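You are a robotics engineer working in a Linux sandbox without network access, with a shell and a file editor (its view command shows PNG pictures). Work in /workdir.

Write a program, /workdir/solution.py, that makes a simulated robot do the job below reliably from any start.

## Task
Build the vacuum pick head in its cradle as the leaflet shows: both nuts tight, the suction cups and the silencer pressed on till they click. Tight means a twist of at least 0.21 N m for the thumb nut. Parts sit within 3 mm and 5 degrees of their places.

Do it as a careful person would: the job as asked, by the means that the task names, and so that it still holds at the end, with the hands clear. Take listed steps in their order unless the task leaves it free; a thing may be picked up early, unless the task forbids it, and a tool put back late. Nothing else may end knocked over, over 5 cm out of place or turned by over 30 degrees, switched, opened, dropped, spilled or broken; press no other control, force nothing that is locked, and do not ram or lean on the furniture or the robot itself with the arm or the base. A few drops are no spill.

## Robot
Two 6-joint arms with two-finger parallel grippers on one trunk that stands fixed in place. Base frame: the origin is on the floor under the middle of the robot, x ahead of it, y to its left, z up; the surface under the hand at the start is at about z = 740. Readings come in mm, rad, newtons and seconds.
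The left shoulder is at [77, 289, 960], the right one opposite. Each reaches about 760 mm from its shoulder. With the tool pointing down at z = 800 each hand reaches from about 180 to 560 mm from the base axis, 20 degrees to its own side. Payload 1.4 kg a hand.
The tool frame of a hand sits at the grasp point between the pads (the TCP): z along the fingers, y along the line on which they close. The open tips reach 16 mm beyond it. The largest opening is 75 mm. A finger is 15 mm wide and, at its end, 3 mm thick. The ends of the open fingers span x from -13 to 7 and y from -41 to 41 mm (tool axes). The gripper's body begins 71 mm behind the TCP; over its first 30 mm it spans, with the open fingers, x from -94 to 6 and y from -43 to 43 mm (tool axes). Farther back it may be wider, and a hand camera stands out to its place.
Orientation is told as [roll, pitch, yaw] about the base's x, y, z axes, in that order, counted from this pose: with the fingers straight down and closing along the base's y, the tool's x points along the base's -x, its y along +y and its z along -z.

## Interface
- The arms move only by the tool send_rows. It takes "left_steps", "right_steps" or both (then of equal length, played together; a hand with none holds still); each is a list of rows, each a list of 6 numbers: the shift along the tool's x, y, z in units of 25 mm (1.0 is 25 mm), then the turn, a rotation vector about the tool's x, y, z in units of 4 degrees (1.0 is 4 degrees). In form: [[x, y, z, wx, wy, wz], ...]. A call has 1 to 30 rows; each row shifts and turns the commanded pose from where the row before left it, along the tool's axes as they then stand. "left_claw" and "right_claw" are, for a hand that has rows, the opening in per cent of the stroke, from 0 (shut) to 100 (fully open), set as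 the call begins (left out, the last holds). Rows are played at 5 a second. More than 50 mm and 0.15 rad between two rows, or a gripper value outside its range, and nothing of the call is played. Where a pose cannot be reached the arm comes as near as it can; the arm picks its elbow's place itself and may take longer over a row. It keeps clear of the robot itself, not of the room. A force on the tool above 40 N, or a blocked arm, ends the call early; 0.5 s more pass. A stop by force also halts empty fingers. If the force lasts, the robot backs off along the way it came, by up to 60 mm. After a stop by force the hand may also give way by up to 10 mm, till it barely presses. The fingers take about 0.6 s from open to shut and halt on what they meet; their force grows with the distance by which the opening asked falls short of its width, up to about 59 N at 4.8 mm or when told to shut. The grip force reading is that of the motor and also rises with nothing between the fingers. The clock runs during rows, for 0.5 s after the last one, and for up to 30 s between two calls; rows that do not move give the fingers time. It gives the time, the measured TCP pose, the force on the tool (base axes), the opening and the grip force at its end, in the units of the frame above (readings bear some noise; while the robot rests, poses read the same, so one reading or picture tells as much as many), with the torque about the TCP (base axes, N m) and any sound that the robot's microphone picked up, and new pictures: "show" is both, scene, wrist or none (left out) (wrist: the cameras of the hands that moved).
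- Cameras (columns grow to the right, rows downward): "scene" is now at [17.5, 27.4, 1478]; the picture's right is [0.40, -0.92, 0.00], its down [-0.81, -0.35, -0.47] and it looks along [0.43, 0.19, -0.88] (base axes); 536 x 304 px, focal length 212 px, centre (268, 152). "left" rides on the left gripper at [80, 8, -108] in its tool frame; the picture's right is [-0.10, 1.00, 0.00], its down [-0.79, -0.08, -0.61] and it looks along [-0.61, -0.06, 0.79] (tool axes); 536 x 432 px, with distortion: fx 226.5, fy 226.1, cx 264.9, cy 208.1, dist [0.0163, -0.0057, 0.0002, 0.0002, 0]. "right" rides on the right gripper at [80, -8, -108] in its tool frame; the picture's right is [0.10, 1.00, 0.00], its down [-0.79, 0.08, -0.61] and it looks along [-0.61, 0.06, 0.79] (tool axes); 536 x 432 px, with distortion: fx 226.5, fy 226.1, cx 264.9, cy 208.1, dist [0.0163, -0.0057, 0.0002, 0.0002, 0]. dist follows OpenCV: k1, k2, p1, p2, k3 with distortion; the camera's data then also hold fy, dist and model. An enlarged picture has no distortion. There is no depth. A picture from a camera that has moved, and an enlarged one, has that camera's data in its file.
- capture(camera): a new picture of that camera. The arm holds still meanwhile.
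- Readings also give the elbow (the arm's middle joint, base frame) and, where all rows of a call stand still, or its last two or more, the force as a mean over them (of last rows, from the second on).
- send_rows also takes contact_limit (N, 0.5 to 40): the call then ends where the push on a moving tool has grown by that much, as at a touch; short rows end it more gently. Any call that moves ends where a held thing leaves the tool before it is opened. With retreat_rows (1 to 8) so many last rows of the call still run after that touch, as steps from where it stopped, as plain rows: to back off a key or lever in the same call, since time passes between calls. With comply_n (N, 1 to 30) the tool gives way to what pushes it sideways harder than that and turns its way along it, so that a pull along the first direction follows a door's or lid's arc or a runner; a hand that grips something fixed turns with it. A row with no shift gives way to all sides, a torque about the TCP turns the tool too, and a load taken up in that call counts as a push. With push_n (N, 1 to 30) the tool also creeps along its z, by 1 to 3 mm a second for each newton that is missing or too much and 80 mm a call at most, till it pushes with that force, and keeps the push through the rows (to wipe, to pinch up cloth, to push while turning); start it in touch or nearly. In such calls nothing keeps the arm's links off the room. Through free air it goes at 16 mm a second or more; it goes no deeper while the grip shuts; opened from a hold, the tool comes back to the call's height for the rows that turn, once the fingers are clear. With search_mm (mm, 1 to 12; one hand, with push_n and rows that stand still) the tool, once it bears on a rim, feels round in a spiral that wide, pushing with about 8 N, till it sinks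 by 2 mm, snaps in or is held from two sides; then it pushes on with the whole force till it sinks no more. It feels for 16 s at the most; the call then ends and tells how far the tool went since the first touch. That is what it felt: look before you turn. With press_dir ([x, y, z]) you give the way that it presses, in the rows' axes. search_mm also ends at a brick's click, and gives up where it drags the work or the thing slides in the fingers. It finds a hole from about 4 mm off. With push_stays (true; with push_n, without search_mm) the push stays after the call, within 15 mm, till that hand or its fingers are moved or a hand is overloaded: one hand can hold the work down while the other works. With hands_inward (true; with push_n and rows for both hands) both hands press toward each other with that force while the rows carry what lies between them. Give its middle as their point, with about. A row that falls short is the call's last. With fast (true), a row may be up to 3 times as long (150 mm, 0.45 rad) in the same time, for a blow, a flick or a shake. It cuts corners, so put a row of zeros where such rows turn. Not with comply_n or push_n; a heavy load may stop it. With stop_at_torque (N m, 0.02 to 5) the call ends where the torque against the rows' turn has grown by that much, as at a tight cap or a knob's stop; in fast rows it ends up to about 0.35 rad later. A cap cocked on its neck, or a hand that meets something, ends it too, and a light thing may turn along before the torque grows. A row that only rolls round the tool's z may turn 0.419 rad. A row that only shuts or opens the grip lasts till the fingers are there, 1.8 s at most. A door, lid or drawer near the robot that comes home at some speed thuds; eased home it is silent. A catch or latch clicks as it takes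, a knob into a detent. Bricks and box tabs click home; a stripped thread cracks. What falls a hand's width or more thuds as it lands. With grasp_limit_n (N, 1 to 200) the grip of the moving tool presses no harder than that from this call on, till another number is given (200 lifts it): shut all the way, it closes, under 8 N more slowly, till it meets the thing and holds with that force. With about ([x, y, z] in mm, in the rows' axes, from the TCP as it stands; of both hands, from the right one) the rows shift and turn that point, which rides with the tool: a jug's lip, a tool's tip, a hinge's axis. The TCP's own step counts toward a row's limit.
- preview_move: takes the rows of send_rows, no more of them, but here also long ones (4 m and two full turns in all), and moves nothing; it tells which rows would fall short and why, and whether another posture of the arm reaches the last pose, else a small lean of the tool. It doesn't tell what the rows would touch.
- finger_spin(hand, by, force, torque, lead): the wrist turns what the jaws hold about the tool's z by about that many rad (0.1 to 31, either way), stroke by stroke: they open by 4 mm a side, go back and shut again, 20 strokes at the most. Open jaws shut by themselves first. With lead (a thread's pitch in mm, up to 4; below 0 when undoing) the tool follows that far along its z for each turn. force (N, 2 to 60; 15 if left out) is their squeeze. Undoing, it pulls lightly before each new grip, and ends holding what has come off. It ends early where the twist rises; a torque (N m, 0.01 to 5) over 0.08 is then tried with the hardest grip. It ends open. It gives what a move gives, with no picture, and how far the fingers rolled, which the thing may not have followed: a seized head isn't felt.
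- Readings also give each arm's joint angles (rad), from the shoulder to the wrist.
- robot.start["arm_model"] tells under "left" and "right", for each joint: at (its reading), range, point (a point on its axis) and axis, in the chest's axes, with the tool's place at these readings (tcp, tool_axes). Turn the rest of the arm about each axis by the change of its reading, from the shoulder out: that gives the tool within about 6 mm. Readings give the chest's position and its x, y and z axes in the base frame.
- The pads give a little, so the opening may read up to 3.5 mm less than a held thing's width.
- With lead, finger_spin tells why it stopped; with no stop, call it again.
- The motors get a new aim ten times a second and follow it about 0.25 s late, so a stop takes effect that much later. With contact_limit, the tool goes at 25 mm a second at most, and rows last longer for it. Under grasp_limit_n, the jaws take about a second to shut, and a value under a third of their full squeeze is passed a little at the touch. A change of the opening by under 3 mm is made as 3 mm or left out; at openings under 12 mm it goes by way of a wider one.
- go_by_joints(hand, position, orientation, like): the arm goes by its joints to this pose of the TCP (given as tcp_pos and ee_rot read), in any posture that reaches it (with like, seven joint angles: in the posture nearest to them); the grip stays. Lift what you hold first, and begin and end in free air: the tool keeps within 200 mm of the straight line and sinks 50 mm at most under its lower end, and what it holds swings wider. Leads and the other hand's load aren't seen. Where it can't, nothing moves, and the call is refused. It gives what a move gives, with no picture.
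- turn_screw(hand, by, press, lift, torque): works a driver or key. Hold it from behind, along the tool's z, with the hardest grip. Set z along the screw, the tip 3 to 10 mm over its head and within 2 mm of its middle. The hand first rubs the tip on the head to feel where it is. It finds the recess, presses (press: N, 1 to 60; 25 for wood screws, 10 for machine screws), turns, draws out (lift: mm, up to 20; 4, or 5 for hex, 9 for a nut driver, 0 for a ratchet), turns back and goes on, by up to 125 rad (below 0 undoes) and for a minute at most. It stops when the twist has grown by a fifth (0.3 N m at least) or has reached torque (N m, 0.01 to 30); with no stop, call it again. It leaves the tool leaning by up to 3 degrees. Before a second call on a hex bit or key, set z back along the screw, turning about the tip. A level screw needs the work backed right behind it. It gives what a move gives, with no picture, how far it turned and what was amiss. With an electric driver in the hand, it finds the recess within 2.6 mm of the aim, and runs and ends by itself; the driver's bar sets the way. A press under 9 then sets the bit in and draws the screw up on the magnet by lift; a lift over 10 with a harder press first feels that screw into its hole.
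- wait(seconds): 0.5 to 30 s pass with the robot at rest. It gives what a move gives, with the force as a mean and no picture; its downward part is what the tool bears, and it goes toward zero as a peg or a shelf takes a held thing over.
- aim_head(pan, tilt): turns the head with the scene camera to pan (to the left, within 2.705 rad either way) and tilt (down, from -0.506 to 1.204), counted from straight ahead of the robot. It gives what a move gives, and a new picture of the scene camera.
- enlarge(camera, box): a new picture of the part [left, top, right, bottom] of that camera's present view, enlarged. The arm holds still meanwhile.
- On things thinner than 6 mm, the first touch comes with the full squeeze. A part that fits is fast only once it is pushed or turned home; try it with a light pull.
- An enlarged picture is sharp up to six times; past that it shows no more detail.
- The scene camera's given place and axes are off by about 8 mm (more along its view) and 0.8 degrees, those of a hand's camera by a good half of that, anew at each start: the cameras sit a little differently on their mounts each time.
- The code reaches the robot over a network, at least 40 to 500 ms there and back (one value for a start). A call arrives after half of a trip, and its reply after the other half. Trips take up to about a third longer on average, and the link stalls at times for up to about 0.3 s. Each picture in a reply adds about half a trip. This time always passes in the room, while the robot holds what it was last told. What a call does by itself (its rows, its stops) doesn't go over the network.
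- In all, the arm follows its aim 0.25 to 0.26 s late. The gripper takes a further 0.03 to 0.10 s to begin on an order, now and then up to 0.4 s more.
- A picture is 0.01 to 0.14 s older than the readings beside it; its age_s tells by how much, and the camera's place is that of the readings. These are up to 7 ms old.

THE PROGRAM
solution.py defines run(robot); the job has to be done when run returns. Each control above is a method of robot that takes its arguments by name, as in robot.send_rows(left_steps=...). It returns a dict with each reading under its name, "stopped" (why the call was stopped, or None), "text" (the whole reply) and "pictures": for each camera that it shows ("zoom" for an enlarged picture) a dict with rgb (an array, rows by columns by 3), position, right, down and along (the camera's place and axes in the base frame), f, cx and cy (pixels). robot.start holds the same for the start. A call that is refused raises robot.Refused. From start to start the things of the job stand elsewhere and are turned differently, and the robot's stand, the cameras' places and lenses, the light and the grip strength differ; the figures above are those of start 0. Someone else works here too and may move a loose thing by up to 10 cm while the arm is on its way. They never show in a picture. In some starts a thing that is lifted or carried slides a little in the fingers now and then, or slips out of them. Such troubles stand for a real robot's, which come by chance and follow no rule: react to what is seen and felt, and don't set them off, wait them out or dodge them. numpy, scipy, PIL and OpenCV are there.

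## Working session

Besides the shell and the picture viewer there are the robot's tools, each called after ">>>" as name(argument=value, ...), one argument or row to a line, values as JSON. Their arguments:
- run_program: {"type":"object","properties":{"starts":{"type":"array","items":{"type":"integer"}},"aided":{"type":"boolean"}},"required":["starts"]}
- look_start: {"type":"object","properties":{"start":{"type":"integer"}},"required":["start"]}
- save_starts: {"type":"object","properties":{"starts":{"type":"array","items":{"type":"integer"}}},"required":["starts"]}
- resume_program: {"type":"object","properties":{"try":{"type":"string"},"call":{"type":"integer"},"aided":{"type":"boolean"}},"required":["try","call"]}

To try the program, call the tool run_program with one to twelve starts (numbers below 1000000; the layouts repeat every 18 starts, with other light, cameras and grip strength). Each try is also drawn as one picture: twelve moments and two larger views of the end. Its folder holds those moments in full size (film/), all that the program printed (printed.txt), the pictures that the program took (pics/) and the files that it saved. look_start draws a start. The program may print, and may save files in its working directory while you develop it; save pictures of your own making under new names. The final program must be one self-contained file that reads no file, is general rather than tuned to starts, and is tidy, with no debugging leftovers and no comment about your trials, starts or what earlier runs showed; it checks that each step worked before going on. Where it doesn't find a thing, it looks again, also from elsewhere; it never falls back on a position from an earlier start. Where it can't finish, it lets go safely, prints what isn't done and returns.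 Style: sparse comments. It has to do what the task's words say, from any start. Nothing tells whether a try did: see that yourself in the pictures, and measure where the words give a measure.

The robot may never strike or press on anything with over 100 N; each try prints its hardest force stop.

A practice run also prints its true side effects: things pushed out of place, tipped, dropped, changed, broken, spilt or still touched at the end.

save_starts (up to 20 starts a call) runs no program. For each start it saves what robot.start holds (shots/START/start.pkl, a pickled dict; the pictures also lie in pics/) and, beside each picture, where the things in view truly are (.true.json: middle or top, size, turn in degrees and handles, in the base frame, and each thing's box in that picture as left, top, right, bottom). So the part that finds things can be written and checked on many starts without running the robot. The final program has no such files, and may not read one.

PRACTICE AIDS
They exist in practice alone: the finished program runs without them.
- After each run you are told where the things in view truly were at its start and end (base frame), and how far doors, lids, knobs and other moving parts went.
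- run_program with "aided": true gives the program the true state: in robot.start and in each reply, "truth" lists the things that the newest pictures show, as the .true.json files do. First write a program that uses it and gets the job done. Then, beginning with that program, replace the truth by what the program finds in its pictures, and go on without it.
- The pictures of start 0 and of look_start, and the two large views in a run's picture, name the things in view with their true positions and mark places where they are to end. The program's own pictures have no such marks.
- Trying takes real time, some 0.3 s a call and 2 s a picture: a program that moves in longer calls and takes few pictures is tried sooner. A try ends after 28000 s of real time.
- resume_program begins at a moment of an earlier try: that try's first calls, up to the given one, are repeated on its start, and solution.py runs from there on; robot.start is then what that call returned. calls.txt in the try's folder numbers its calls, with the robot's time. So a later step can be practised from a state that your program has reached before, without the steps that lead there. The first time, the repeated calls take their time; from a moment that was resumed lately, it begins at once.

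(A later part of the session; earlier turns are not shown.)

>>> run_program(
  starts=[12],
  aided=true,
)

```text
start 12: the program ran to its end; ended at 3 s after 8 calls; force stops 0; side effects: none; picture: runs/003_start12/film.png
truly, at the start (base frame, mm): build cradle middle [420.0, 150.0, 764.0], turned -90.0 degrees; carrier bar middle [400.0, 355.0, 782.0], turned 0.0 degrees; vacuum manifold middle [521.0, 432.0, 758.0], turned -6.0 degrees; clamp plate middle [400.0, 505.0, 759.0], turned 0.0 degrees; bronze filter middle [314.0, -33.0, 751.0], turned 159.0 degrees; cup stem middle [597.0, -125.0, 764.0], turned 161.0 degrees; bronze filter middle [369.0, -92.0, 751.0], turned -118.0 degrees; cup stem middle [538.0, 6.0, 770.0], turned 139.0 degrees; bronze filter middle [319.0, -195.0, 751.0], turned 149.0 degrees; cup stem middle [532.0, 199.0, 770.0], turned 18.0 degrees; bronze filter middle [323.0, -81.0, 751.0], turned -168.0 degrees; cup stem middle [239.0, -17.0, 770.0], turned 16.0 degrees; venturi cartridge middle [327.0, -289.0, 749.0], turned 0.0 degrees; suction cup middle [459.0, -103.0, 758.0], turned 22.0 degrees; suction cup middle [286.0, -74.0, 758.0], turned 112.0 degrees; suction cup middle [470.0, -48.0, 758.0], turned 101.0 degrees
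truly, at the end (base frame, mm): build cradle middle [420.0, 150.0, 764.0], turned -90.0 degrees; carrier bar middle [400.0, 355.0, 782.0], turned 0.0 degrees; vacuum manifold middle [521.0, 432.0, 758.0], turned -6.0 degrees; clamp plate middle [400.0, 505.0, 759.0], turned 0.0 degrees; bronze filter middle [314.0, -33.0, 751.0], turned 159.0 degrees; cup stem middle [597.0, -125.0, 764.0], turned 161.0 degrees; bronze filter middle [369.0, -92.0, 751.0], turned -118.0 degrees; cup stem middle [538.0, 6.0, 770.0], turned 139.0 degrees; bronze filter middle [319.0, -195.0, 751.0], turned 149.0 degrees; cup stem middle [532.0, 199.0, 770.0], turned 18.0 degrees; bronze filter middle [323.0, -81.0, 751.0], turned -168.0 degrees; cup stem middle [239.0, -17.0, 770.0], turned 16.0 degrees; venturi cartridge middle [327.0, -289.0, 749.0], turned 0.0 degrees; suction cup middle [459.0, -103.0, 758.0], turned 22.0 degrees; suction cup middle [286.0, -74.0, 758.0], turned 112.0 degrees; suction cup middle [470.0, -48.0, 758.0], turned 101.0 degrees
0.8711, -0.1531, -0.4667]), 'along': array([ 0.4597,  0.0808, -0.8844]), 'f': 637.5, 'cx': 85.6, 'cy': 157.1, 'age_s': 0.045, 'rgb': (304, 536, 3)} ['stopped', 'text', '2.53 times; it has an f, cx and cy of its own', 'truth', 'pictures']
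[{"name": "build cradle", "centre": [420.0, 150.0, 764.0], "size": [300.0, 90.0, 36.0], "yaw": -90.0, "tilt": 0, "foot_top_z": [746.0, 782.0]}, {"name": "carrier bar", "centre": [400.0, 355.0, 782.0], "size": [270.0, 50.0, 72.0], "yaw": 0.0, "tilt": 0, "foot_top_z": [746.0, 818.0]}, {"name": "vacuum manifold", "centre": [521.0, 432.0, 758.0], "size": [270.0, 44.0, 24.0], "yaw": -6.0, "tilt": 0, "foot_top_z": [746.0, 770.0]}, {"name": "clamp plate", "centre": [400.0, 505.0, 759.0], "size": [270.0, 44.0, 8.0], "yaw": 0.0, "tilt": 0, "foot_top_z": [755.0, 763.0]}, {"name": "bronze filter", "centre": [314.0, -33.0, 751.0], "size": [14.0, 14.0, 10.0], "yaw": 159.0, "tilt": 0, "foot_top_z": [746.0, 756.0]}, {"name": "cup stem", "centre": [597.0, -125.0, 764.0], "size": [14.0, 14.0, 49.0], "yaw": 161.0, "tilt": 0, "foot_top_z": [740.0, 789.0]}, {"name": "bronze filter", "centre": [369.0, -92.0, 751.0], "size": [14.0, 14.0, 10.0], "yaw": -118.0, "tilt": 0, "foot_top_z": [746.0, 756.0]}, {"name": "cup stem", "centre": [538.0, 6.0, 770.0], "size": [14.0, 14.0, 49.0], "yaw": 139.0, "tilt": 0, "foot_top_z": [746.0, 795.0]}, {"name": "bronze filter", "centre": [319.0, -195.0, 751.0], "size": [14.0, 14.0, 10.0], "yaw": 149.0, "tilt": 0, "foot_top_z": [746.0, 756.0]}, {"name": "cup stem", "centre": [532.0, 199.0, 770.0], "size": [14.0, 14.0, 49.0], "yaw": 18.0, "tilt": 0, "foot_top_z": [746.0, 795.0]}, {"name": "bronze filter", "centre": [323.0, -81.0, 751.0], "size": [14.0, 14.0, 10.0], "yaw": -168.0, "tilt": 0, "foot_top_z": [746.0, 756.0]}, {"name": "cup stem", "centre": [239.0, -17.0, 770.0], "size": [14.0, 14.0, 49.0], "yaw": 16.0, "tilt": 0, "foot_top_z": [746.0, 795.0]}, {"name": "venturi cartridge", "centre": [327.0, -289.0, 749.0], "size": [18.0, 18.0, 47.0], "yaw": 0.0, "tilt":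 90, "foot_top_z": [738.0, 759.0]}, {"name": "suction cup", "centre": [459.0, -103.0, 758.0], "size": [20.0, 20.0, 24.0], "yaw": 22.0, "tilt": 0, "foot_top_z": [746.0, 770.0]}, {"name": "suction cup", "centre": [286.0, -74.0, 758.0], "size": [20.0, 20.0, 24.0], "yaw": 112.0, "tilt": 0, "foot_top_z": [746.0, 770.0]}, {"name": "suction cup", "centre": [470.0, -48.0, 758.0], "size": [20.0, 20.0, 24.0], "yaw": 101.0, "tilt": 0, "foot_top_z": [746.0, 770.0]}]
```

```bash
cd /workdir; ls -R runs/003_start12; cat runs/003_start12/calls.txt; grep -v '^\[{' runs/003_start12/printed.txt | head -20; python3 - <<'E'
from PIL import Image
import glob
fs=sorted(glob.glob('runs/003_start12/pics/*zoom*.png'))
print([(f,Image.open(f).size) for f in fs])
E
```

```text
runs/003_start12:
calls.txt
film
film.png
pics
printed.txt
solution.py

runs/003_start12/film:
00_0s.png
01_0s.png
02_0s.png
03_0s.png
04_0s.png
05_0s.png
06_3s.png
07_3s.png
08_3s.png
09_3s.png
10_3s.png
11_3s.png

runs/003_start12/pics:
000_left.json
000_left.png
000_right.json
000_right.png
000_scene.json
000_scene.png
001_zoom.json
001_zoom.png
002_zoom.json
002_zoom.png
003_zoom.json
003_zoom.png
004_zoom.json
004_zoom.png
005_zoom.json
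005_zoom.png
006_zoom.json
006_zoom.png
007_zoom.json
007_zoom.png
008_zoom.json
008_zoom.png
1 0.1 s enlarge
2 0.5 s enlarge
3 0.9 s enlarge
4 1.2 s enlarge
5 1.6 s enlarge
6 2.0 s enlarge
7 2.4 s enlarge
8 2.7 s enlarge
2.76 times; it has an f, cx and cy of its own
{'position': array([  23. ,   12.2, 1475.7]), 'right': array([ 0.1731, -0.9849,  0.    ]), 'down': array([-0.8711, -0.1531, -0.4667]), 'along': array([ 0.4597,  0.0808, -0.8844]), 'f': 695.5, 'cx': 248.7, 'cy': 420.1, 'age_s': 0.041, 'rgb': (304, 536, 3)} ['stopped', 'text', '2.76 times; it has an f, cx and cy of its own', 'truth', 'pictures']
5.73 times; it has an f, cx and cy of its own
{'position': array([  23. ,   12.2, 1475.7]), 'right': array([ 0.1731, -0.9849,  0.    ]), 'down': array([-0.8711, -0.1531, -0.4667]), 'along': array([ 0.4597,  0.0808, -0.8844]), 'f': 1443.4, 'cx': 411.4, 'cy': 785.8, 'age_s': 0.033, 'rgb': (304, 536, 3)} ['stopped', 'text', '5.73 times; it has an f, cx and cy of its own', 'truth', 'pictures']
5.73 times; it has an f, cx and cy of its own
{'position': array([  23. ,   12.2, 1475.7]), 'right': array([ 0.1731, -0.9849,  0.    ]), 'down': array([-0.8711, -0.1531, -0.4667]), 'along': array([ 0.4597,  0.0808, -0.8844]), 'f': 1443.4, 'cx': 44.3, 'cy': 785.8, 'age_s': 0.018, 'rgb': (304, 536, 3)} ['stopped', 'text', '5.73 times; it has an f, cx and cy of its own', 'truth', 'pictures']
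5.73 times; it has an f, cx and cy of its own
{'position': array([  23. ,   12.2, 1475.7]), 'right': array([ 0.1731, -0.9849,  0.    ]), 'down': array([-0.8711, -0.1531, -0.4667]), 'along': array([ 0.4597,  0.0808, -0.8844]), 'f': 1443.4, 'cx': 411.4, 'cy': 573.6, 'age_s': 0.036, 'rgb': (304, 536, 3)} ['stopped', 'text', '5.73 times; it has an f, cx and cy of its own', 'truth', 'pictures']
5.73 times; it has an f, cx and cy of its own
{'position': array([  23. ,   12.2, 1475.7]), 'right': array([ 0.1731, -0.9849,  0.    ]), 'down': array([-0.8711, -0.1531, -0.4667]), 'along': array([ 0.4597,  0.0808, -0.8844]), 'f': 1443.4, 'cx': 44.3, 'cy': 556.4, 'age_s': 0.041, 'rgb': (304, 536, 3)} ['stopped', 'text', '5.73 times; it has an f, cx and cy of its own', 'truth', 'pictures']
2.53 times; it has an f, cx and cy of its own
{'position': array([  23. ,   12.2, 1475.7]), 'right': array([ 0.1731, -0.9849,  0.    ]), 'down': array([-0.8711, -0.1531, -0.4667]), 'along': array([ 0.4597,  0.0808, -0.8844]), 'f': 637.5, 'cx': 516.3, 'cy': 207.7, 'age_s': 0.026, 'rgb': (304, 536, 3)} ['stopped', 'text', '2.53 times; it has an f, cx and cy of its own', 'truth', 'pictures']
3.80 times; it has an f, cx and cy of its own
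{'position': array([  23. ,   12.2, 1475.7]), 'right': array([ 0.1731, -0.9849,  0.    ]), 'down': array([-0.8711, -0.1531, -0.4667]), 'along': array([ 0.4597,  0.0808, -0.8844]), 'f': 956.3, 'cx': 317.4, 'cy': 197.6, 'age_s': 0.027, 'rgb': (304, 536, 3)} ['stopped', 'text', '3.80 times; it has an f, cx and cy of its own', 'truth', 'pictures']
2.53 times; it has an f, cx and cy of its own
{'position': array([  23. ,   12.2, 1475.7]), 'right': array([ 0.1731, -0.9849,  0.    ]), 'down': array([-0.8711, -0.1531, -0.4667]), 'along': array([ 0.4597,  0.0808, -0.8844]), 'f': 637.5, 'cx': 85.6, 'cy': 157.1, 'age_s': 0.045, 'rgb': (304, 536, 3)} ['stopped', 'text', '2.53 times; it has an f, cx and cy of its own', 'truth', 'pictures']
[('runs/003_start12/pics/001_zoom.png', (536, 304)), ('runs/003_start12/pics/002_zoom.png', (536, 304)), ('runs/003_start12/pics/003_zoom.png', (536, 304)), ('runs/003_start12/pics/004_zoom.png', (536, 304)), ('runs/003_start12/pics/005_zoom.png', (536, 304)), ('runs/003_start12/pics/006_zoom.png', (536, 304)), ('runs/003_start12/pics/007_zoom.png', (536, 304)), ('runs/003_start12/pics/008_zoom.png', (536, 304))]
```

View /workdir/runs/003_start12/film.png

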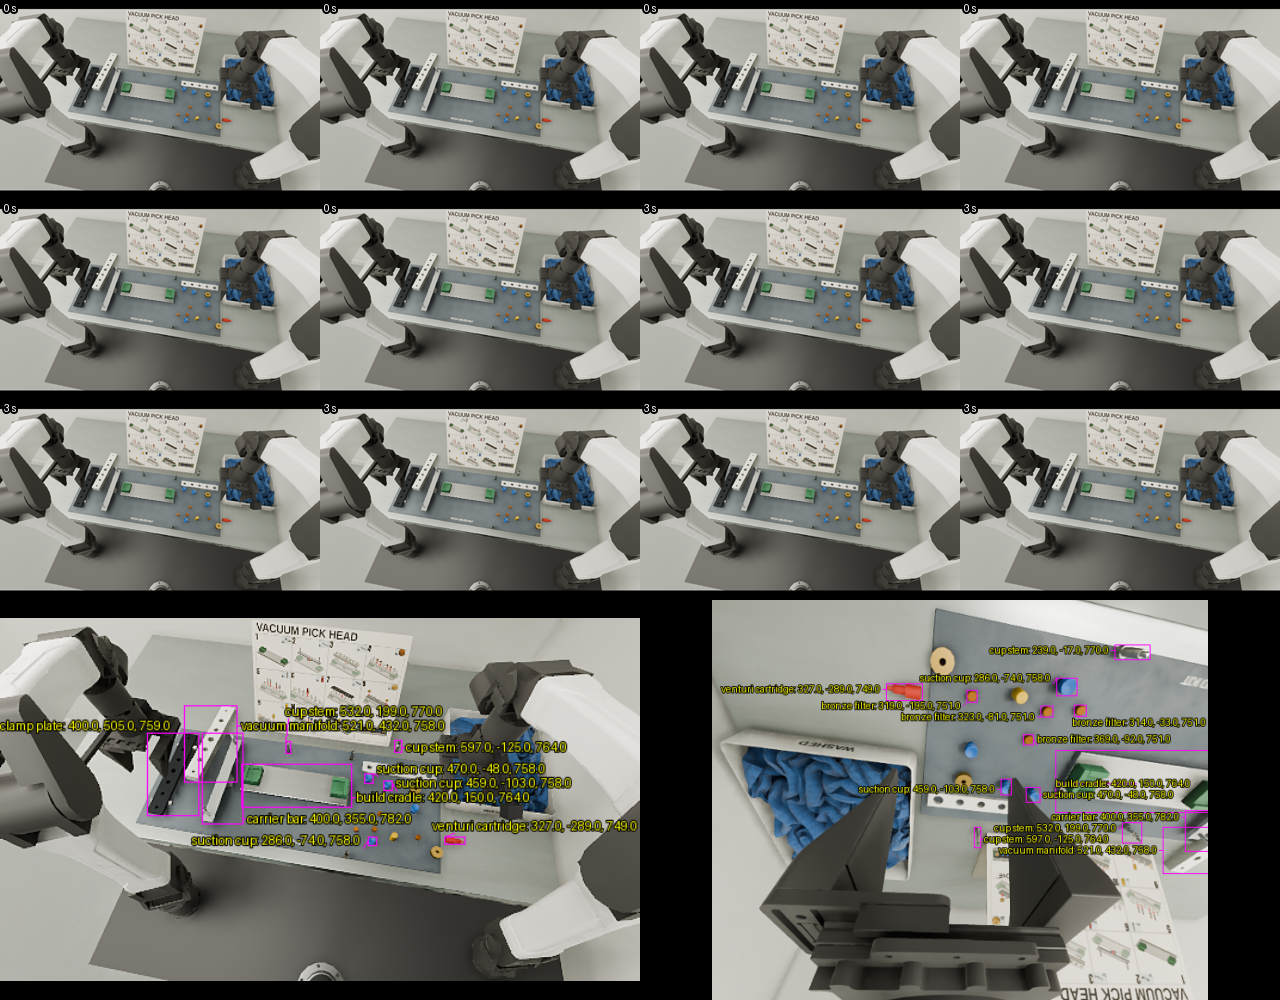

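```bash
cd /workdir; cat > mont.py <<'E'
import sys
from PIL import Image, ImageDraw
def mont(fs,out,cols=2,scale=1.0,label=True):
    ims=[Image.open(f).convert('RGB') for f in fs]
    w=int(max(i.size[0] for i in ims)*scale);h=int(max(i.size[1] for i in ims)*scale)
    rows=(len(ims)+cols-1)//cols
    W=Image.new('RGB',(w*cols,h*rows))
    for k,(i,f) in enumerate(zip(ims,fs)):
        i=i.resize((int(i.size[0]*scale),int(i.size[1]*scale)),Image.LANCZOS)
        if label: ImageDraw.Draw(i).text((3,3),f.split('/')[-1],fill=(255,0,255))
        W.paste(i,((k%cols)*w,(k//cols)*h))
    W.save(out)
if __name__=='__main__':
    mont(sys.argv[4:],sys.argv[1],int(sys.argv[2]),float(sys.argv[3]))
E
python3 mont.py tmp/a.png 2 1.6 runs/003_start12/pics/00[2-5]_zoom.png; python3 mont.py tmp/b.png 2 1.4 runs/003_start12/pics/00[1678]_zoom.png
```

```text
(no output)
```

View /workdir/tmp/a.png

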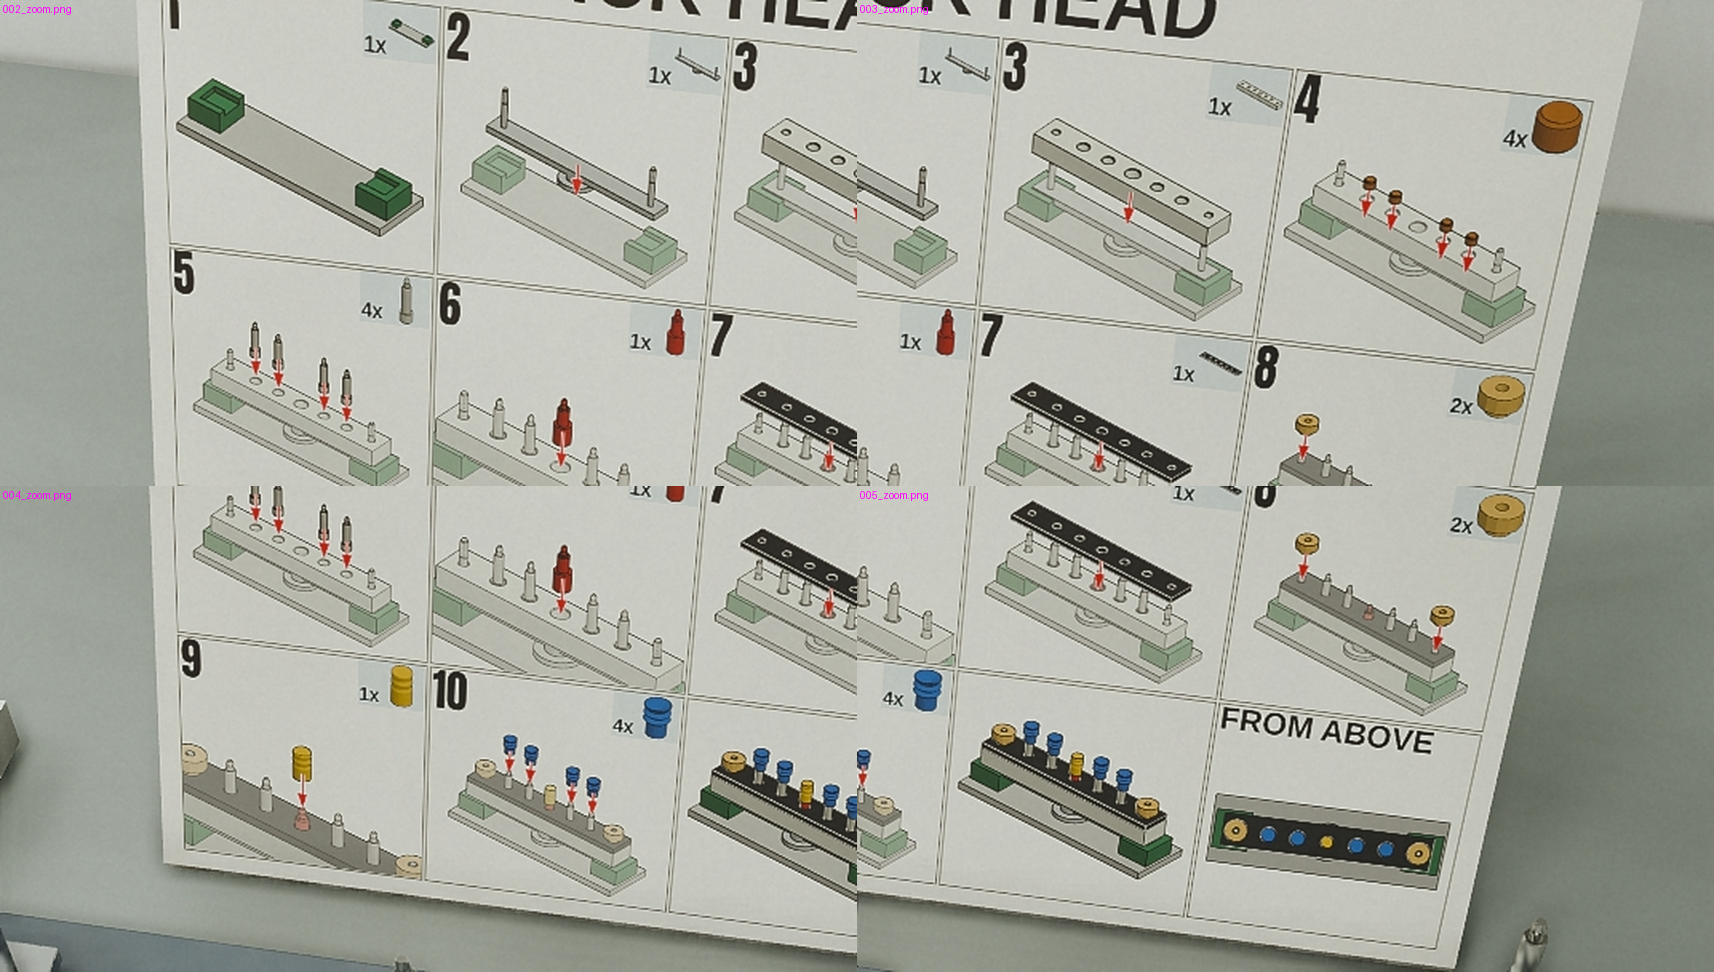

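View /workdir/tmp/b.png

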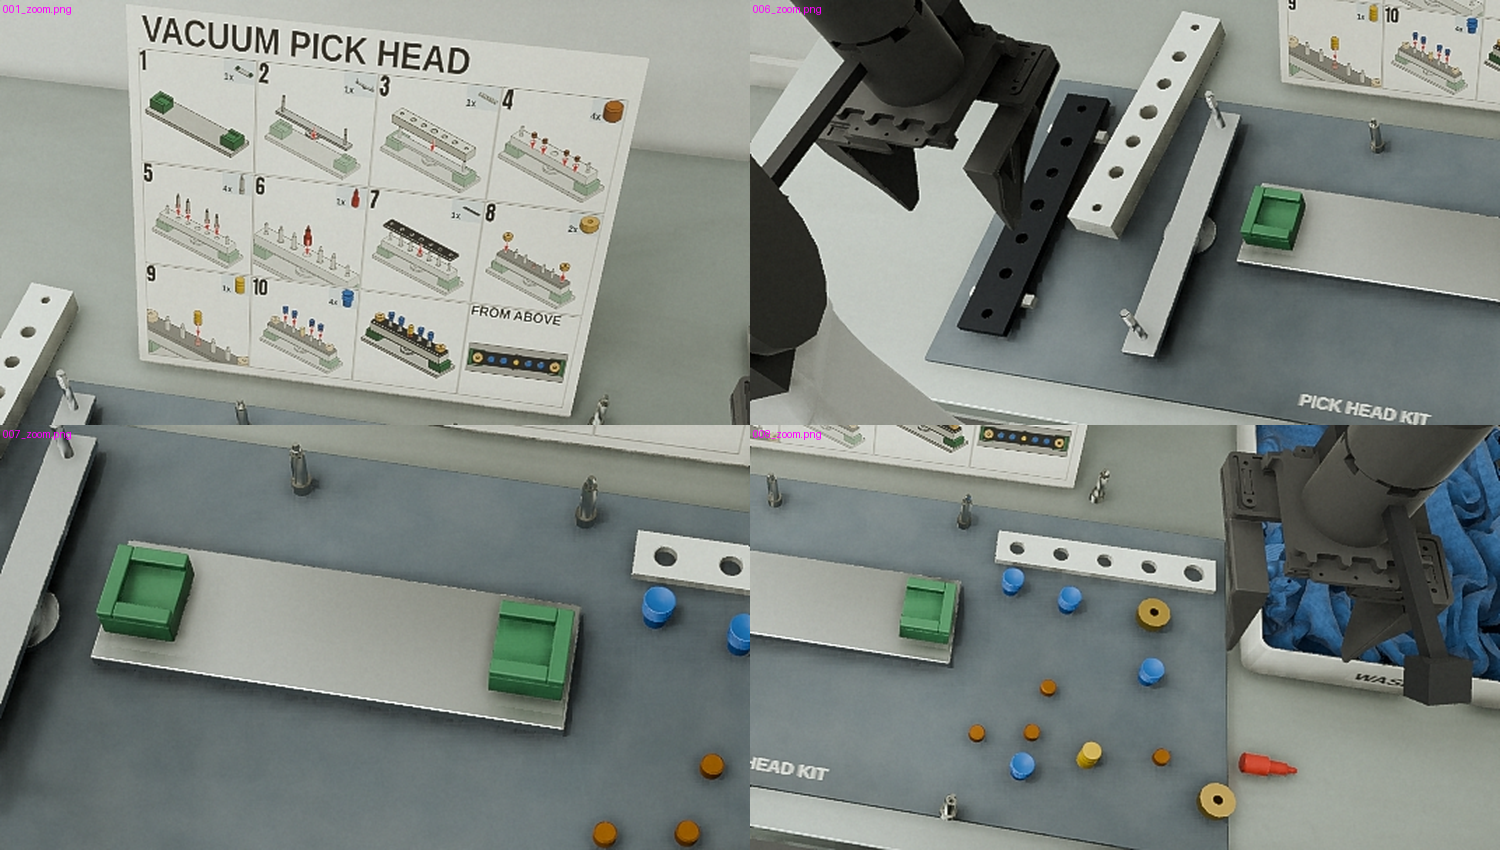

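```bash
cd /workdir; cat > solution.py <<'E'
import numpy as np, json, pickle, time
from scipy.spatial.transform import Rotation as Rot
R0=np.diag([-1.,1,-1])
def rpy(r): return Rot.from_euler('xyz',r).as_matrix()@R0
LOG=[]
def run(robot):
    s=robot.start
    st={'p':np.array(s['left_tcp_pos']),'R':rpy(s['left_ee_rot'])}
    def go(p,R,n=None,show='none',hold=0,**k):
        p=np.array(p,float)
        d=p-st['p']; w=Rot.from_matrix(st['R'].T@R).as_rotvec()
        if n is None: n=int(max(1,np.ceil(np.linalg.norm(d)/25),np.ceil(np.linalg.norm(w)/0.12)))
        rows=[];Rc=st['R']
        for i in range(n):
            rows.append([float(x) for x in list(Rc.T@d/n/25)+list(np.degrees(w/n)/4)]); Rc=Rc@Rot.from_rotvec(w/n).as_matrix()
        rows+=[[0]*6]*hold
        t0=time.time()
        r=robot.send_rows(left_steps=rows,show=show,**k)
        st['p']=p;st['R']=R
        e=np.array(r['left_tcp_pos'])-p; er=np.degrees(Rot.from_matrix(rpy(r['left_ee_rot'])@R.T).as_rotvec())
        print('t',r['t'],'cmd',p,'err',e.round(1),er.round(2),'F',r['left_force'],r['stopped'],'real %.2f'%(time.time()-t0))
        LOG.append({'cmd':(p,R),'r':r})
        return r
    r=go(st['p'],st['R']); print(r['text'])
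    r=go(st['p'],st['R'])
    r=go(st['p'],st['R'])
    r=go([350,300,900],rpy([0,0,0]),show='wrist'); print(r['text'])
    for i in range(3): go(st['p'],st['R'])
    for ax in range(3):
        for sg in (1,-1):
            for i in range(8):
                d=np.zeros(3);d[ax]=sg
                go(st['p']+d,st['R'])
    for p,y in [([350,300,900],-0.8),([350,300,900],-1.57),([350,300,900],0.8),([350,300,900],1.57),([450,300,900],0),([400,150,900],0),([400,150,900],-1.0),([400,50,900],-1.57),([300,150,900],-1.0),([400,450,900],0)]:
        r=go(p,rpy([0,0,y]),show='wrist',hold=2)
    print(r['text'])
    print(robot.preview_move(left_steps=[[-10,0,0,0,0,0]])['text'])
    pickle.dump(LOG,open('log.pkl','wb'))
E
```

```text
(no output)
```

>>> run_program(
  starts=[17],
  aided=true,
)

```text
start 17: the program ran to its end; ended at 77 s after 66 calls; force stops 0; side effects: none; picture: runs/004_start17/film.png
truly, at the start (base frame, mm): build cradle middle [370.0, 150.0, 764.0], turned -90.0 degrees; carrier bar middle [350.0, 355.0, 782.0], turned 0.0 degrees; vacuum manifold middle [350.0, 430.0, 758.0], turned 0.0 degrees; clamp plate middle [350.0, 505.0, 759.0], turned 0.0 degrees; bronze filter middle [413.0, -94.0, 751.0], turned 152.0 degrees; cup stem middle [605.0, -141.0, 764.0], turned -121.0 degrees; bronze filter middle [262.0, -38.0, 751.0], turned -166.0 degrees; cup stem middle [507.0, 189.0, 770.0], turned -18.0 degrees; bronze filter middle [226.0, -207.0, 751.0], turned -76.0 degrees; cup stem middle [450.0, 41.0, 770.0], turned 21.0 degrees; bronze filter middle [417.0, -186.0, 751.0], turned 94.0 degrees; cup stem middle [316.0, -284.0, 746.0], turned 179.0 degrees; venturi cartridge middle [192.0, -97.0, 769.0], turned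 -87.0 degrees; suction cup middle [352.0, -110.0, 758.0], turned -163.0 degrees; suction cup middle [248.0, -112.0, 758.0], turned 156.0 degrees; suction cup middle [263.0, -251.0, 758.0], turned -171.0 degrees
truly, at the end (base frame, mm): build cradle middle [370.0, 150.0, 764.0], turned -90.0 degrees; carrier bar middle [350.0, 355.0, 782.0], turned 0.0 degrees; vacuum manifold middle [350.0, 430.0, 758.0], turned 0.0 degrees; clamp plate middle [350.0, 505.0, 759.0], turned 0.0 degrees; bronze filter middle [413.0, -94.0, 751.0], turned 152.0 degrees; cup stem middle [605.0, -141.0, 764.0], turned -121.0 degrees; bronze filter middle [262.0, -38.0, 751.0], turned -166.0 degrees; cup stem middle [507.0, 189.0, 770.0], turned -18.0 degrees; bronze filter middle [226.0, -207.0, 751.0], turned -76.0 degrees; cup stem middle [450.0, 41.0, 770.0], turned 21.0 degrees; bronze filter middle [417.0, -186.0, 751.0], turned 94.0 degrees; cup stem middle [316.0, -284.0, 746.0], turned 179.0 degrees; venturi cartridge middle [192.0, -97.0, 769.0], turned -87.0 degrees; suction cup middle [352.0, -110.0, 758.0], turned -163.0 degrees; suction cup middle [248.0, -112.0, 758.0], turned 156.0 degrees; suction cup middle [263.0, -251.0, 758.0], turned -171.0 degrees
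] [ 0.17  0.8  -0.29] F [-0.8, 2.1, 0.4] None real 0.67
t 44.2 cmd [350. 300. 903.] err [-0.1  2.9 -1.2] [ 0.23  0.63 -0.29] F [5.7, 1.6, 1.4] None real 0.56
t 45.1 cmd [350. 300. 902.] err [ 0.5  2.6 -0.5] [ 0.23  0.52 -0.29] F [2.8, 0.8, 0.2] None real 0.76
t 45.9 cmd [350. 300. 901.] err [ 0.4  2.8 -0.6] [ 0.17  0.4  -0.29] F [3.1, 0.5, 0.8] None real 0.63
t 46.7 cmd [350. 300. 900.] err [0.2 2.6 0. ] [ 0.17  0.4  -0.29] F [4.2, 0.2, 0.7] None real 1.25
t 49.1 cmd [350. 300. 900.] err [-0.3  1.1 -2.1] [0.09 0.49 0.63] F [2.8, 0.8, 1.1] None real 3.41
t 51.6 cmd [350. 300. 900.] err [-0.8  0.  -2.2] [0.17 0.57 0.86] F [2.5, 0.1, 1.9] None real 3.08
t 56.7 cmd [350. 300. 900.] err [ 0.6 -1.5 -2.2] [ 0.08  0.65 -0.86] F [2.3, -0.2, 0.8] None real 6.51
t 59.2 cmd [350. 300. 900.] err [-0.7 -1.4 -1.8] [ 0.01  0.8  -0.69] F [3.1, -1.0, 0.0] None real 3.38
t 63.1 cmd [450. 300. 900.] err [-1.5  1.9  1.5] [ 0.12 -0.29  0.8 ] F [-4.4, 0.2, -0.8] None real 3.38
t 65.6 cmd [400. 150. 900.] err [-1.  -0.5 -2.9] [ 0.12  0.8  -0.17] F [3.2, -1.2, 0.0] None real 3.21
t 68.5 cmd [400. 150. 900.] err [-0.3  0.7 -4.2] [0.14 0.84 0.69] F [4.2, -2.2, 0.0] None real 2.77
t 70.5 cmd [400.  50. 900.] err [-2.5  0.9  3.3] [-0.51 -0.17  0.57] F [-5.0, 3.8, -0.9] None real 2.55
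t 72.8 cmd [300. 150. 900.] err [ 0.2  0.3 -0.3] [ 0.28  0.52 -0.69] F [2.7, -2.3, 0.3] None real 2.68
t 76.5 cmd [400. 450. 900.] err [ 0.9 -1.3  1.7] [ 0.4  -0.17 -0.86] F [-6.1, -2.5, -1.2] None real 3.34
t: 76.5
left_tcp_pos: [400.9, 448.7, 901.7]
left_ee_rot: [0.007, -0.003, -0.015]
left_force: [-6.1, -2.5, -1.2]
left_mean force: [-6.22, -2.6, -1.38]
left_moment: [0.02, -0.01, -0.04]
left_finger_gap: 75.0
left_grip_force: 0.0
left_joint angles: [-0.365, 0.569, 0.0, 1.401, 1.166, 1.576, -0.379]
left_elbow: [212.1, 358.0, 1182.0]
right_tcp_pos: [348.7, -189.0, 968.2]
right_ee_rot: [-0.007, -0.007, 0.004]
right_force: [0.0, 0.8, 0.7]
right_mean force: [0.24, -0.06, -0.3]
right_moment: [0.01, 0.02, 0.03]
right_finger_gap: 75.0
right_grip_force: 0.1
right_joint angles: [0.326, 0.297, 0.0, 1.529, 1.311, 1.58, 0.323]
right_elbow: [152.0, -269.0, 1212.0]
left joints allow a turn about the tool's z of: [1.745, -2.443]
chest position: [0.1, -0.1, 959.8]
chest axes: [[1.0, 0.0, 0.0], [0.0, 1.0, 0.0], [0.0, 0.0, 1.0]]
head pan, tilt: [0.182, 1.121]
left hand would fall short: row 1 (row 1: joint 4 at its end (1 is at the shoulder); short by 161.0 mm and 0.0 rad; no clear posture reaches the last pose from here)
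```

```bash
cd /workdir; ls runs; cat runs/004*/printed.txt
```

```text
002_start1
003_start12
004_start17
t 0.8 cmd [285.  428.7 999. ] err [0. 0. 0.] [0. 0. 0.] F [-0.2, 0.1, 0.9] None real 0.65
t: 0.8
left_tcp_pos: [285.0, 428.7, 999.0]
left_ee_rot: [0.014, 0.003, 0.007]
left_force: [-0.2, 0.1, 0.9]
left_mean force: [0.23, -0.23, 0.17]
left_moment: [0.0, -0.03, 0.02]
left_finger_gap: 75.0
left_grip_force: 0.1
left_joint angles: [-0.438, 0.098, 0.0, 1.648, 1.393, 1.587, -0.433]
left_elbow: [102.0, 320.0, 1223.2]
right_tcp_pos: [348.7, -189.1, 968.2]
right_ee_rot: [-0.007, -0.007, 0.002]
right_force: [0.4, -0.2, 0.2]
right_mean force: [0.36, -0.43, -0.26]
right_moment: [-0.01, -0.04, -0.01]
right_finger_gap: 75.0
right_grip_force: 0.0
right_joint angles: [0.326, 0.297, 0.0, 1.529, 1.311, 1.58, 0.323]
right_elbow: [152.0, -269.0, 1212.0]
left joints allow a turn about the tool's z of: [1.571, -2.618]
chest position: [0.1, -0.1, 959.8]
chest axes: [[1.0, 0.0, 0.0], [0.0, 1.0, 0.0], [0.0, 0.0, 1.0]]
head pan, tilt: [0.182, 1.121]
t 1.6 cmd [285.  428.7 999. ] err [0. 0. 0.] [0. 0. 0.] F [1.0, 0.1, 0.9] None real 0.71
t 2.4 cmd [285.  428.7 999. ] err [0. 0. 0.] [0. 0. 0.] F [1.1, -0.5, 0.6] None real 0.63
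t 4.5 cmd [350. 300. 900.] err [1.7 1.3 3.1] [ 0.4  -0.4  -0.11] F [0.4, 0.2, 1.8] None real 2.33
t: 4.5
left_tcp_pos: [351.7, 301.3, 903.1]
left_ee_rot: [0.007, -0.007, -0.002]
left_force: [0.4, 0.2, 1.8]
left_moment: [0.0, 0.03, -0.08]
left_finger_gap: 75.0
left_grip_force: 0.1
left_joint angles: [0.0, 0.276, 0.0, 1.819, 1.042, 1.578, -0.002]
left_elbow: [151.8, 299.9, 1214.1]
right_tcp_pos: [348.7, -189.1, 968.2]
right_ee_rot: [-0.007, -0.007, 0.004]
right_force: [0.4, -0.9, 0.1]
right_moment: [-0.02, 0.03, 0.0]
right_finger_gap: 75.0
right_grip_force: 0.1
right_joint angles: [0.326, 0.297, 0.0, 1.529, 1.311, 1.58, 0.323]
right_elbow: [152.0, -269.0, 1212.0]
left joints allow a turn about the tool's z of: [2.094, -2.094]
chest position: [0.1, -0.1, 959.8]
chest axes: [[1.0, 0.0, 0.0], [0.0, 1.0, 0.0], [0.0, 0.0, 1.0]]
head pan, tilt: [0.182, 1.121]
t 5.4 cmd [350. 300. 900.] err [1.6 1.2 3.1] [ 0.29 -0.4  -0.11] F [0.8, 0.8, 1.5] None real 0.57
t 6.2 cmd [350. 300. 900.] err [1.6 1.2 3. ] [ 0.29 -0.4  -0.11] F [-0.5, 0.6, 2.3] None real 0.84
t 7.0 cmd [350. 300. 900.] err [1.5 1.2 3. ] [ 0.29 -0.4  -0.11] F [0.0, -0.2, 1.1] None real 0.57
t 7.8 cmd [351. 300. 900.] err [0.5 1.2 2.9] [ 0.29 -0.4  -0.11] F [0.3, -0.1, 0.6] None real 0.58
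t 8.7 cmd [352. 300. 900.] err [-0.9  1.   1.4] [ 0.29 -0.   -0.11] F [-1.7, -0.5, 1.0] None real 0.58
t 9.5 cmd [353. 300. 900.] err [-1.9  1.   1.4] [ 0.29 -0.   -0.11] F [-2.1, 0.5, 0.5] None real 0.57
t 10.3 cmd [354. 300. 900.] err [-3.   1.   0.1] [ 0.29  0.29 -0.12] F [-4.1, 1.4, -0.6] None real 0.64
t 11.3 cmd [355. 300. 900.] err [-2.6  1.8  0.5] [0.23 0.06 0.11] F [-0.8, -0.4, -0.6] None real 0.71
t 12.2 cmd [356. 300. 900.] err [-3.5  1.   0. ] [ 0.23  0.17 -0.  ] F [-4.3, 0.1, -0.9] None real 0.99
t 13.0 cmd [357. 300. 900.] err [-4.4  1.   0. ] [ 0.23  0.17 -0.  ] F [-3.6, -0.5, 0.0] None real 0.56
t 13.8 cmd [358. 300. 900.] err [-3.1  1.1  0.6] [0.23 0.   0.  ] F [-3.7, 0.1, -0.3] None real 0.60
t 14.6 cmd [357. 300. 900.] err [-2.1  1.1  0.6] [0.23 0.   0.  ] F [-3.5, 0.4, 0.1] None real 0.64
t 15.4 cmd [356. 300. 900.] err [-1.   0.8  0.6] [ 0.17 -0.   -0.11] F [-2.4, 0.5, 0.5] None real 0.75
t 16.3 cmd [355. 300. 900.] err [0.  1.1 0.6] [0.17 0.   0.  ] F [-0.6, 0.3, 0.0] None real 0.77
t 17.1 cmd [354. 300. 900.] err [0.9 1.1 0.5] [0.17 0.   0.  ] F [0.8, 0.0, 0.3] None real 0.76
t 17.9 cmd [353. 300. 900.] err [1.5 1.  0.3] [ 0.17  0.11 -0.  ] F [2.0, -0.2, 1.3] None real 1.37
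t 18.7 cmd [352. 300. 900.] err [2.4 1.2 0.2] [ 0.17  0.11 -0.  ] F [2.1, 0.7, 0.9] None real 0.95
t 19.6 cmd [351. 300. 900.] err [ 0.6  1.  -1.5] [ 0.23  0.52 -0.  ] F [4.6, -0.4, 0.7] None real 0.97
t 20.4 cmd [350. 300. 900.] err [ 0.1  1.7 -2.3] [0.23 0.69 0.11] F [1.6, -0.7, 0.1] None real 0.57
t 21.2 cmd [350. 301. 900.] err [ 0.   0.6 -2.2] [0.23 0.69 0.11] F [3.2, -0.3, -0.2] None real 0.70
t 22.0 cmd [350. 302. 900.] err [-0.1 -0.2 -2.1] [0.23 0.69 0.11] F [3.3, 1.1, -0.2] None real 0.56
t 22.8 cmd [350. 303. 900.] err [ 0.  -0.8 -2.1] [0.23 0.69 0.11] F [3.7, -1.7, 0.4] None real 0.72
t 23.7 cmd [350. 304. 900.] err [-0.3 -0.4 -2.2] [0.23 0.69 0.11] F [2.5, -1.0, 0.0] None real 1.00
t 24.5 cmd [350. 305. 900.] err [-0.2  0.2 -2. ] [0.23 0.69 0.23] F [3.6, -0.6, 0.4] None real 0.56
t 25.3 cmd [350. 306. 900.] err [-0.2 -0.6 -2.1] [0.23 0.69 0.11] F [3.0, -0.7, 0.5] None real 0.82
t 26.1 cmd [350. 307. 900.] err [-0.3 -0.9 -2.1] [0.17 0.8  0.11] F [-0.4, -0.9, -0.6] None real 0.70
t 27.0 cmd [350. 308. 900.] err [-0.4 -0.3 -2. ] [0.17 0.69 0.17] F [2.2, -0.5, 0.2] None real 0.63
t 27.8 cmd [350. 307. 900.] err [-0.4  0.7 -2. ] [0.17 0.69 0.17] F [2.2, 0.7, 0.0] None real 0.58
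t 28.6 cmd [350. 306. 900.] err [-0.4  1.3 -2. ] [0.17 0.69 0.11] F [3.3, -0.7, 0.0] None real 0.56
t 29.4 cmd [350. 305. 900.] err [-0.3  1.8 -2.2] [ 0.23  0.69 -0.  ] F [2.7, 0.1, 0.2] None real 1.06
t 30.2 cmd [350. 304. 900.] err [-0.3  2.  -2. ] [ 0.23  0.69 -0.12] F [2.2, 0.5, -0.1] None real 0.75
t 31.1 cmd [350. 303. 900.] err [-0.4  2.8 -2. ] [ 0.23  0.69 -0.12] F [3.1, 1.1, -0.4] None real 0.73
t 31.9 cmd [350. 302. 900.] err [-0.3  2.4 -2.2] [ 0.17  0.69 -0.23] F [4.6, 1.0, 0.2] None real 0.57
t 32.7 cmd [350. 301. 900.] err [-0.3  2.3 -2. ] [ 0.17  0.69 -0.29] F [4.3, 0.1, -0.2] None real 0.58
t 33.5 cmd [350. 300. 900.] err [-0.3  3.3 -2. ] [ 0.17  0.69 -0.29] F [3.3, 1.6, 0.6] None real 0.57
t 34.4 cmd [350. 300. 901.] err [-0.4  3.2 -3. ] [ 0.17  0.69 -0.29] F [1.4, 0.7, -0.5] None real 0.56
t 35.2 cmd [350. 300. 902.] err [-0.5  3.2 -3.9] [ 0.17  0.69 -0.29] F [1.8, 0.4, -0.4] None real 1.16
t 36.0 cmd [350. 300. 903.] err [-0.8  3.1 -4.7] [ 0.17  0.8  -0.29] F [1.2, 0.8, -1.0] None real 0.82
t 36.8 cmd [350. 300. 904.] err [-0.7  3.1 -5.7] [ 0.17  0.8  -0.29] F [1.1, 0.9, -1.1] None real 0.54
t 37.7 cmd [350. 300. 905.] err [-2.1  2.9 -6.2] [ 0.23  1.09 -0.29] F [-0.1, 1.4, -2.4] None real 0.58
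t 38.5 cmd [350. 300. 906.] err [-2.2  3.1 -6.1] [ 0.23  1.09 -0.29] F [-0.4, 0.6, -2.2] None real 0.67
t 39.3 cmd [350. 300. 907.] err [-2.6  3.  -6.2] [ 0.23  1.09 -0.29] F [0.2, 0.3, -1.9] None real 0.62
t 40.1 cmd [350. 300. 908.] err [-1.8  3.  -6. ] [ 0.23  1.09 -0.29] F [-2.1, 0.2, -3.0] None real 0.61
t 41.0 cmd [350. 300. 907.] err [-1.6  2.9 -5. ] [ 0.23  0.97 -0.29] F [-0.3, 1.5, -1.8] None real 1.07
t 41.8 cmd [350. 300. 906.] err [-1.4  2.9 -4. ] [ 0.23  0.97 -0.29] F [0.0, -0.2, -0.4] None real 0.56
t 42.6 cmd [350. 300. 905.] err [-1.4  2.9 -3. ] [ 0.23  0.92 -0.29] F [0.3, 0.6, -1.2] None real 0.53
t 43.4 cmd [350. 300. 904.] err [-1.   2.7 -2.2] [ 0.17  0.8  -0.29] F [-0.8, 2.1, 0.4] None real 0.67
t 44.2 cmd [350. 300. 903.] err [-0.1  2.9 -1.2] [ 0.23  0.63 -0.29] F [5.7, 1.6, 1.4] None real 0.56
t 45.1 cmd [350. 300. 902.] err [ 0.5  2.6 -0.5] [ 0.23  0.52 -0.29] F [2.8, 0.8, 0.2] None real 0.76
t 45.9 cmd [350. 300. 901.] err [ 0.4  2.8 -0.6] [ 0.17  0.4  -0.29] F [3.1, 0.5, 0.8] None real 0.63
t 46.7 cmd [350. 300. 900.] err [0.2 2.6 0. ] [ 0.17  0.4  -0.29] F [4.2, 0.2, 0.7] None real 1.25
t 49.1 cmd [350. 300. 900.] err [-0.3  1.1 -2.1] [0.09 0.49 0.63] F [2.8, 0.8, 1.1] None real 3.41
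t 51.6 cmd [350. 300. 900.] err [-0.8  0.  -2.2] [0.17 0.57 0.86] F [2.5, 0.1, 1.9] None real 3.08
t 56.7 cmd [350. 300. 900.] err [ 0.6 -1.5 -2.2] [ 0.08  0.65 -0.86] F [2.3, -0.2, 0.8] None real 6.51
t 59.2 cmd [350. 300. 900.] err [-0.7 -1.4 -1.8] [ 0.01  0.8  -0.69] F [3.1, -1.0, 0.0] None real 3.38
t 63.1 cmd [450. 300. 900.] err [-1.5  1.9  1.5] [ 0.12 -0.29  0.8 ] F [-4.4, 0.2, -0.8] None real 3.38
t 65.6 cmd [400. 150. 900.] err [-1.  -0.5 -2.9] [ 0.12  0.8  -0.17] F [3.2, -1.2, 0.0] None real 3.21
t 68.5 cmd [400. 150. 900.] err [-0.3  0.7 -4.2] [0.14 0.84 0.69] F [4.2, -2.2, 0.0] None real 2.77
t 70.5 cmd [400.  50. 900.] err [-2.5  0.9  3.3] [-0.51 -0.17  0.57] F [-5.0, 3.8, -0.9] None real 2.55
t 72.8 cmd [300. 150. 900.] err [ 0.2  0.3 -0.3] [ 0.28  0.52 -0.69] F [2.7, -2.3, 0.3] None real 2.68
t 76.5 cmd [400. 450. 900.] err [ 0.9 -1.3  1.7] [ 0.4  -0.17 -0.86] F [-6.1, -2.5, -1.2] None real 3.34
t: 76.5
left_tcp_pos: [400.9, 448.7, 901.7]
left_ee_rot: [0.007, -0.003, -0.015]
left_force: [-6.1, -2.5, -1.2]
left_mean force: [-6.22, -2.6, -1.38]
left_moment: [0.02, -0.01, -0.04]
left_finger_gap: 75.0
left_grip_force: 0.0
left_joint angles: [-0.365, 0.569, 0.0, 1.401, 1.166, 1.576, -0.379]
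left_elbow: [212.1, 358.0, 1182.0]
right_tcp_pos: [348.7, -189.0, 968.2]
right_ee_rot: [-0.007, -0.007, 0.004]
right_force: [0.0, 0.8, 0.7]
right_mean force: [0.24, -0.06, -0.3]
right_moment: [0.01, 0.02, 0.03]
right_finger_gap: 75.0
right_grip_force: 0.1
right_joint angles: [0.326, 0.297, 0.0, 1.529, 1.311, 1.58, 0.323]
right_elbow: [152.0, -269.0, 1212.0]
left joints allow a turn about the tool's z of: [1.745, -2.443]
chest position: [0.1, -0.1, 959.8]
chest axes: [[1.0, 0.0, 0.0], [0.0, 1.0, 0.0], [0.0, 0.0, 1.0]]
head pan, tilt: [0.182, 1.121]
left hand would fall short: row 1 (row 1: joint 4 at its end (1 is at the shoulder); short by 161.0 mm and 0.0 rad; no clear posture reaches the last pose from here)
```

```bash
cd /workdir; ls runs/004_start17/pics | grep png; python3 mont.py tmp/a.png 3 1.0 $(ls runs/004_start17/pics/*left.png | sed -n '2,10p')
```

```text
000_left.png
000_right.png
000_scene.png
004_left.png
064_left.png
065_left.png
067_left.png
069_left.png
070_left.png
072_left.png
073_left.png
075_left.png
076_left.png
077_left.png
```

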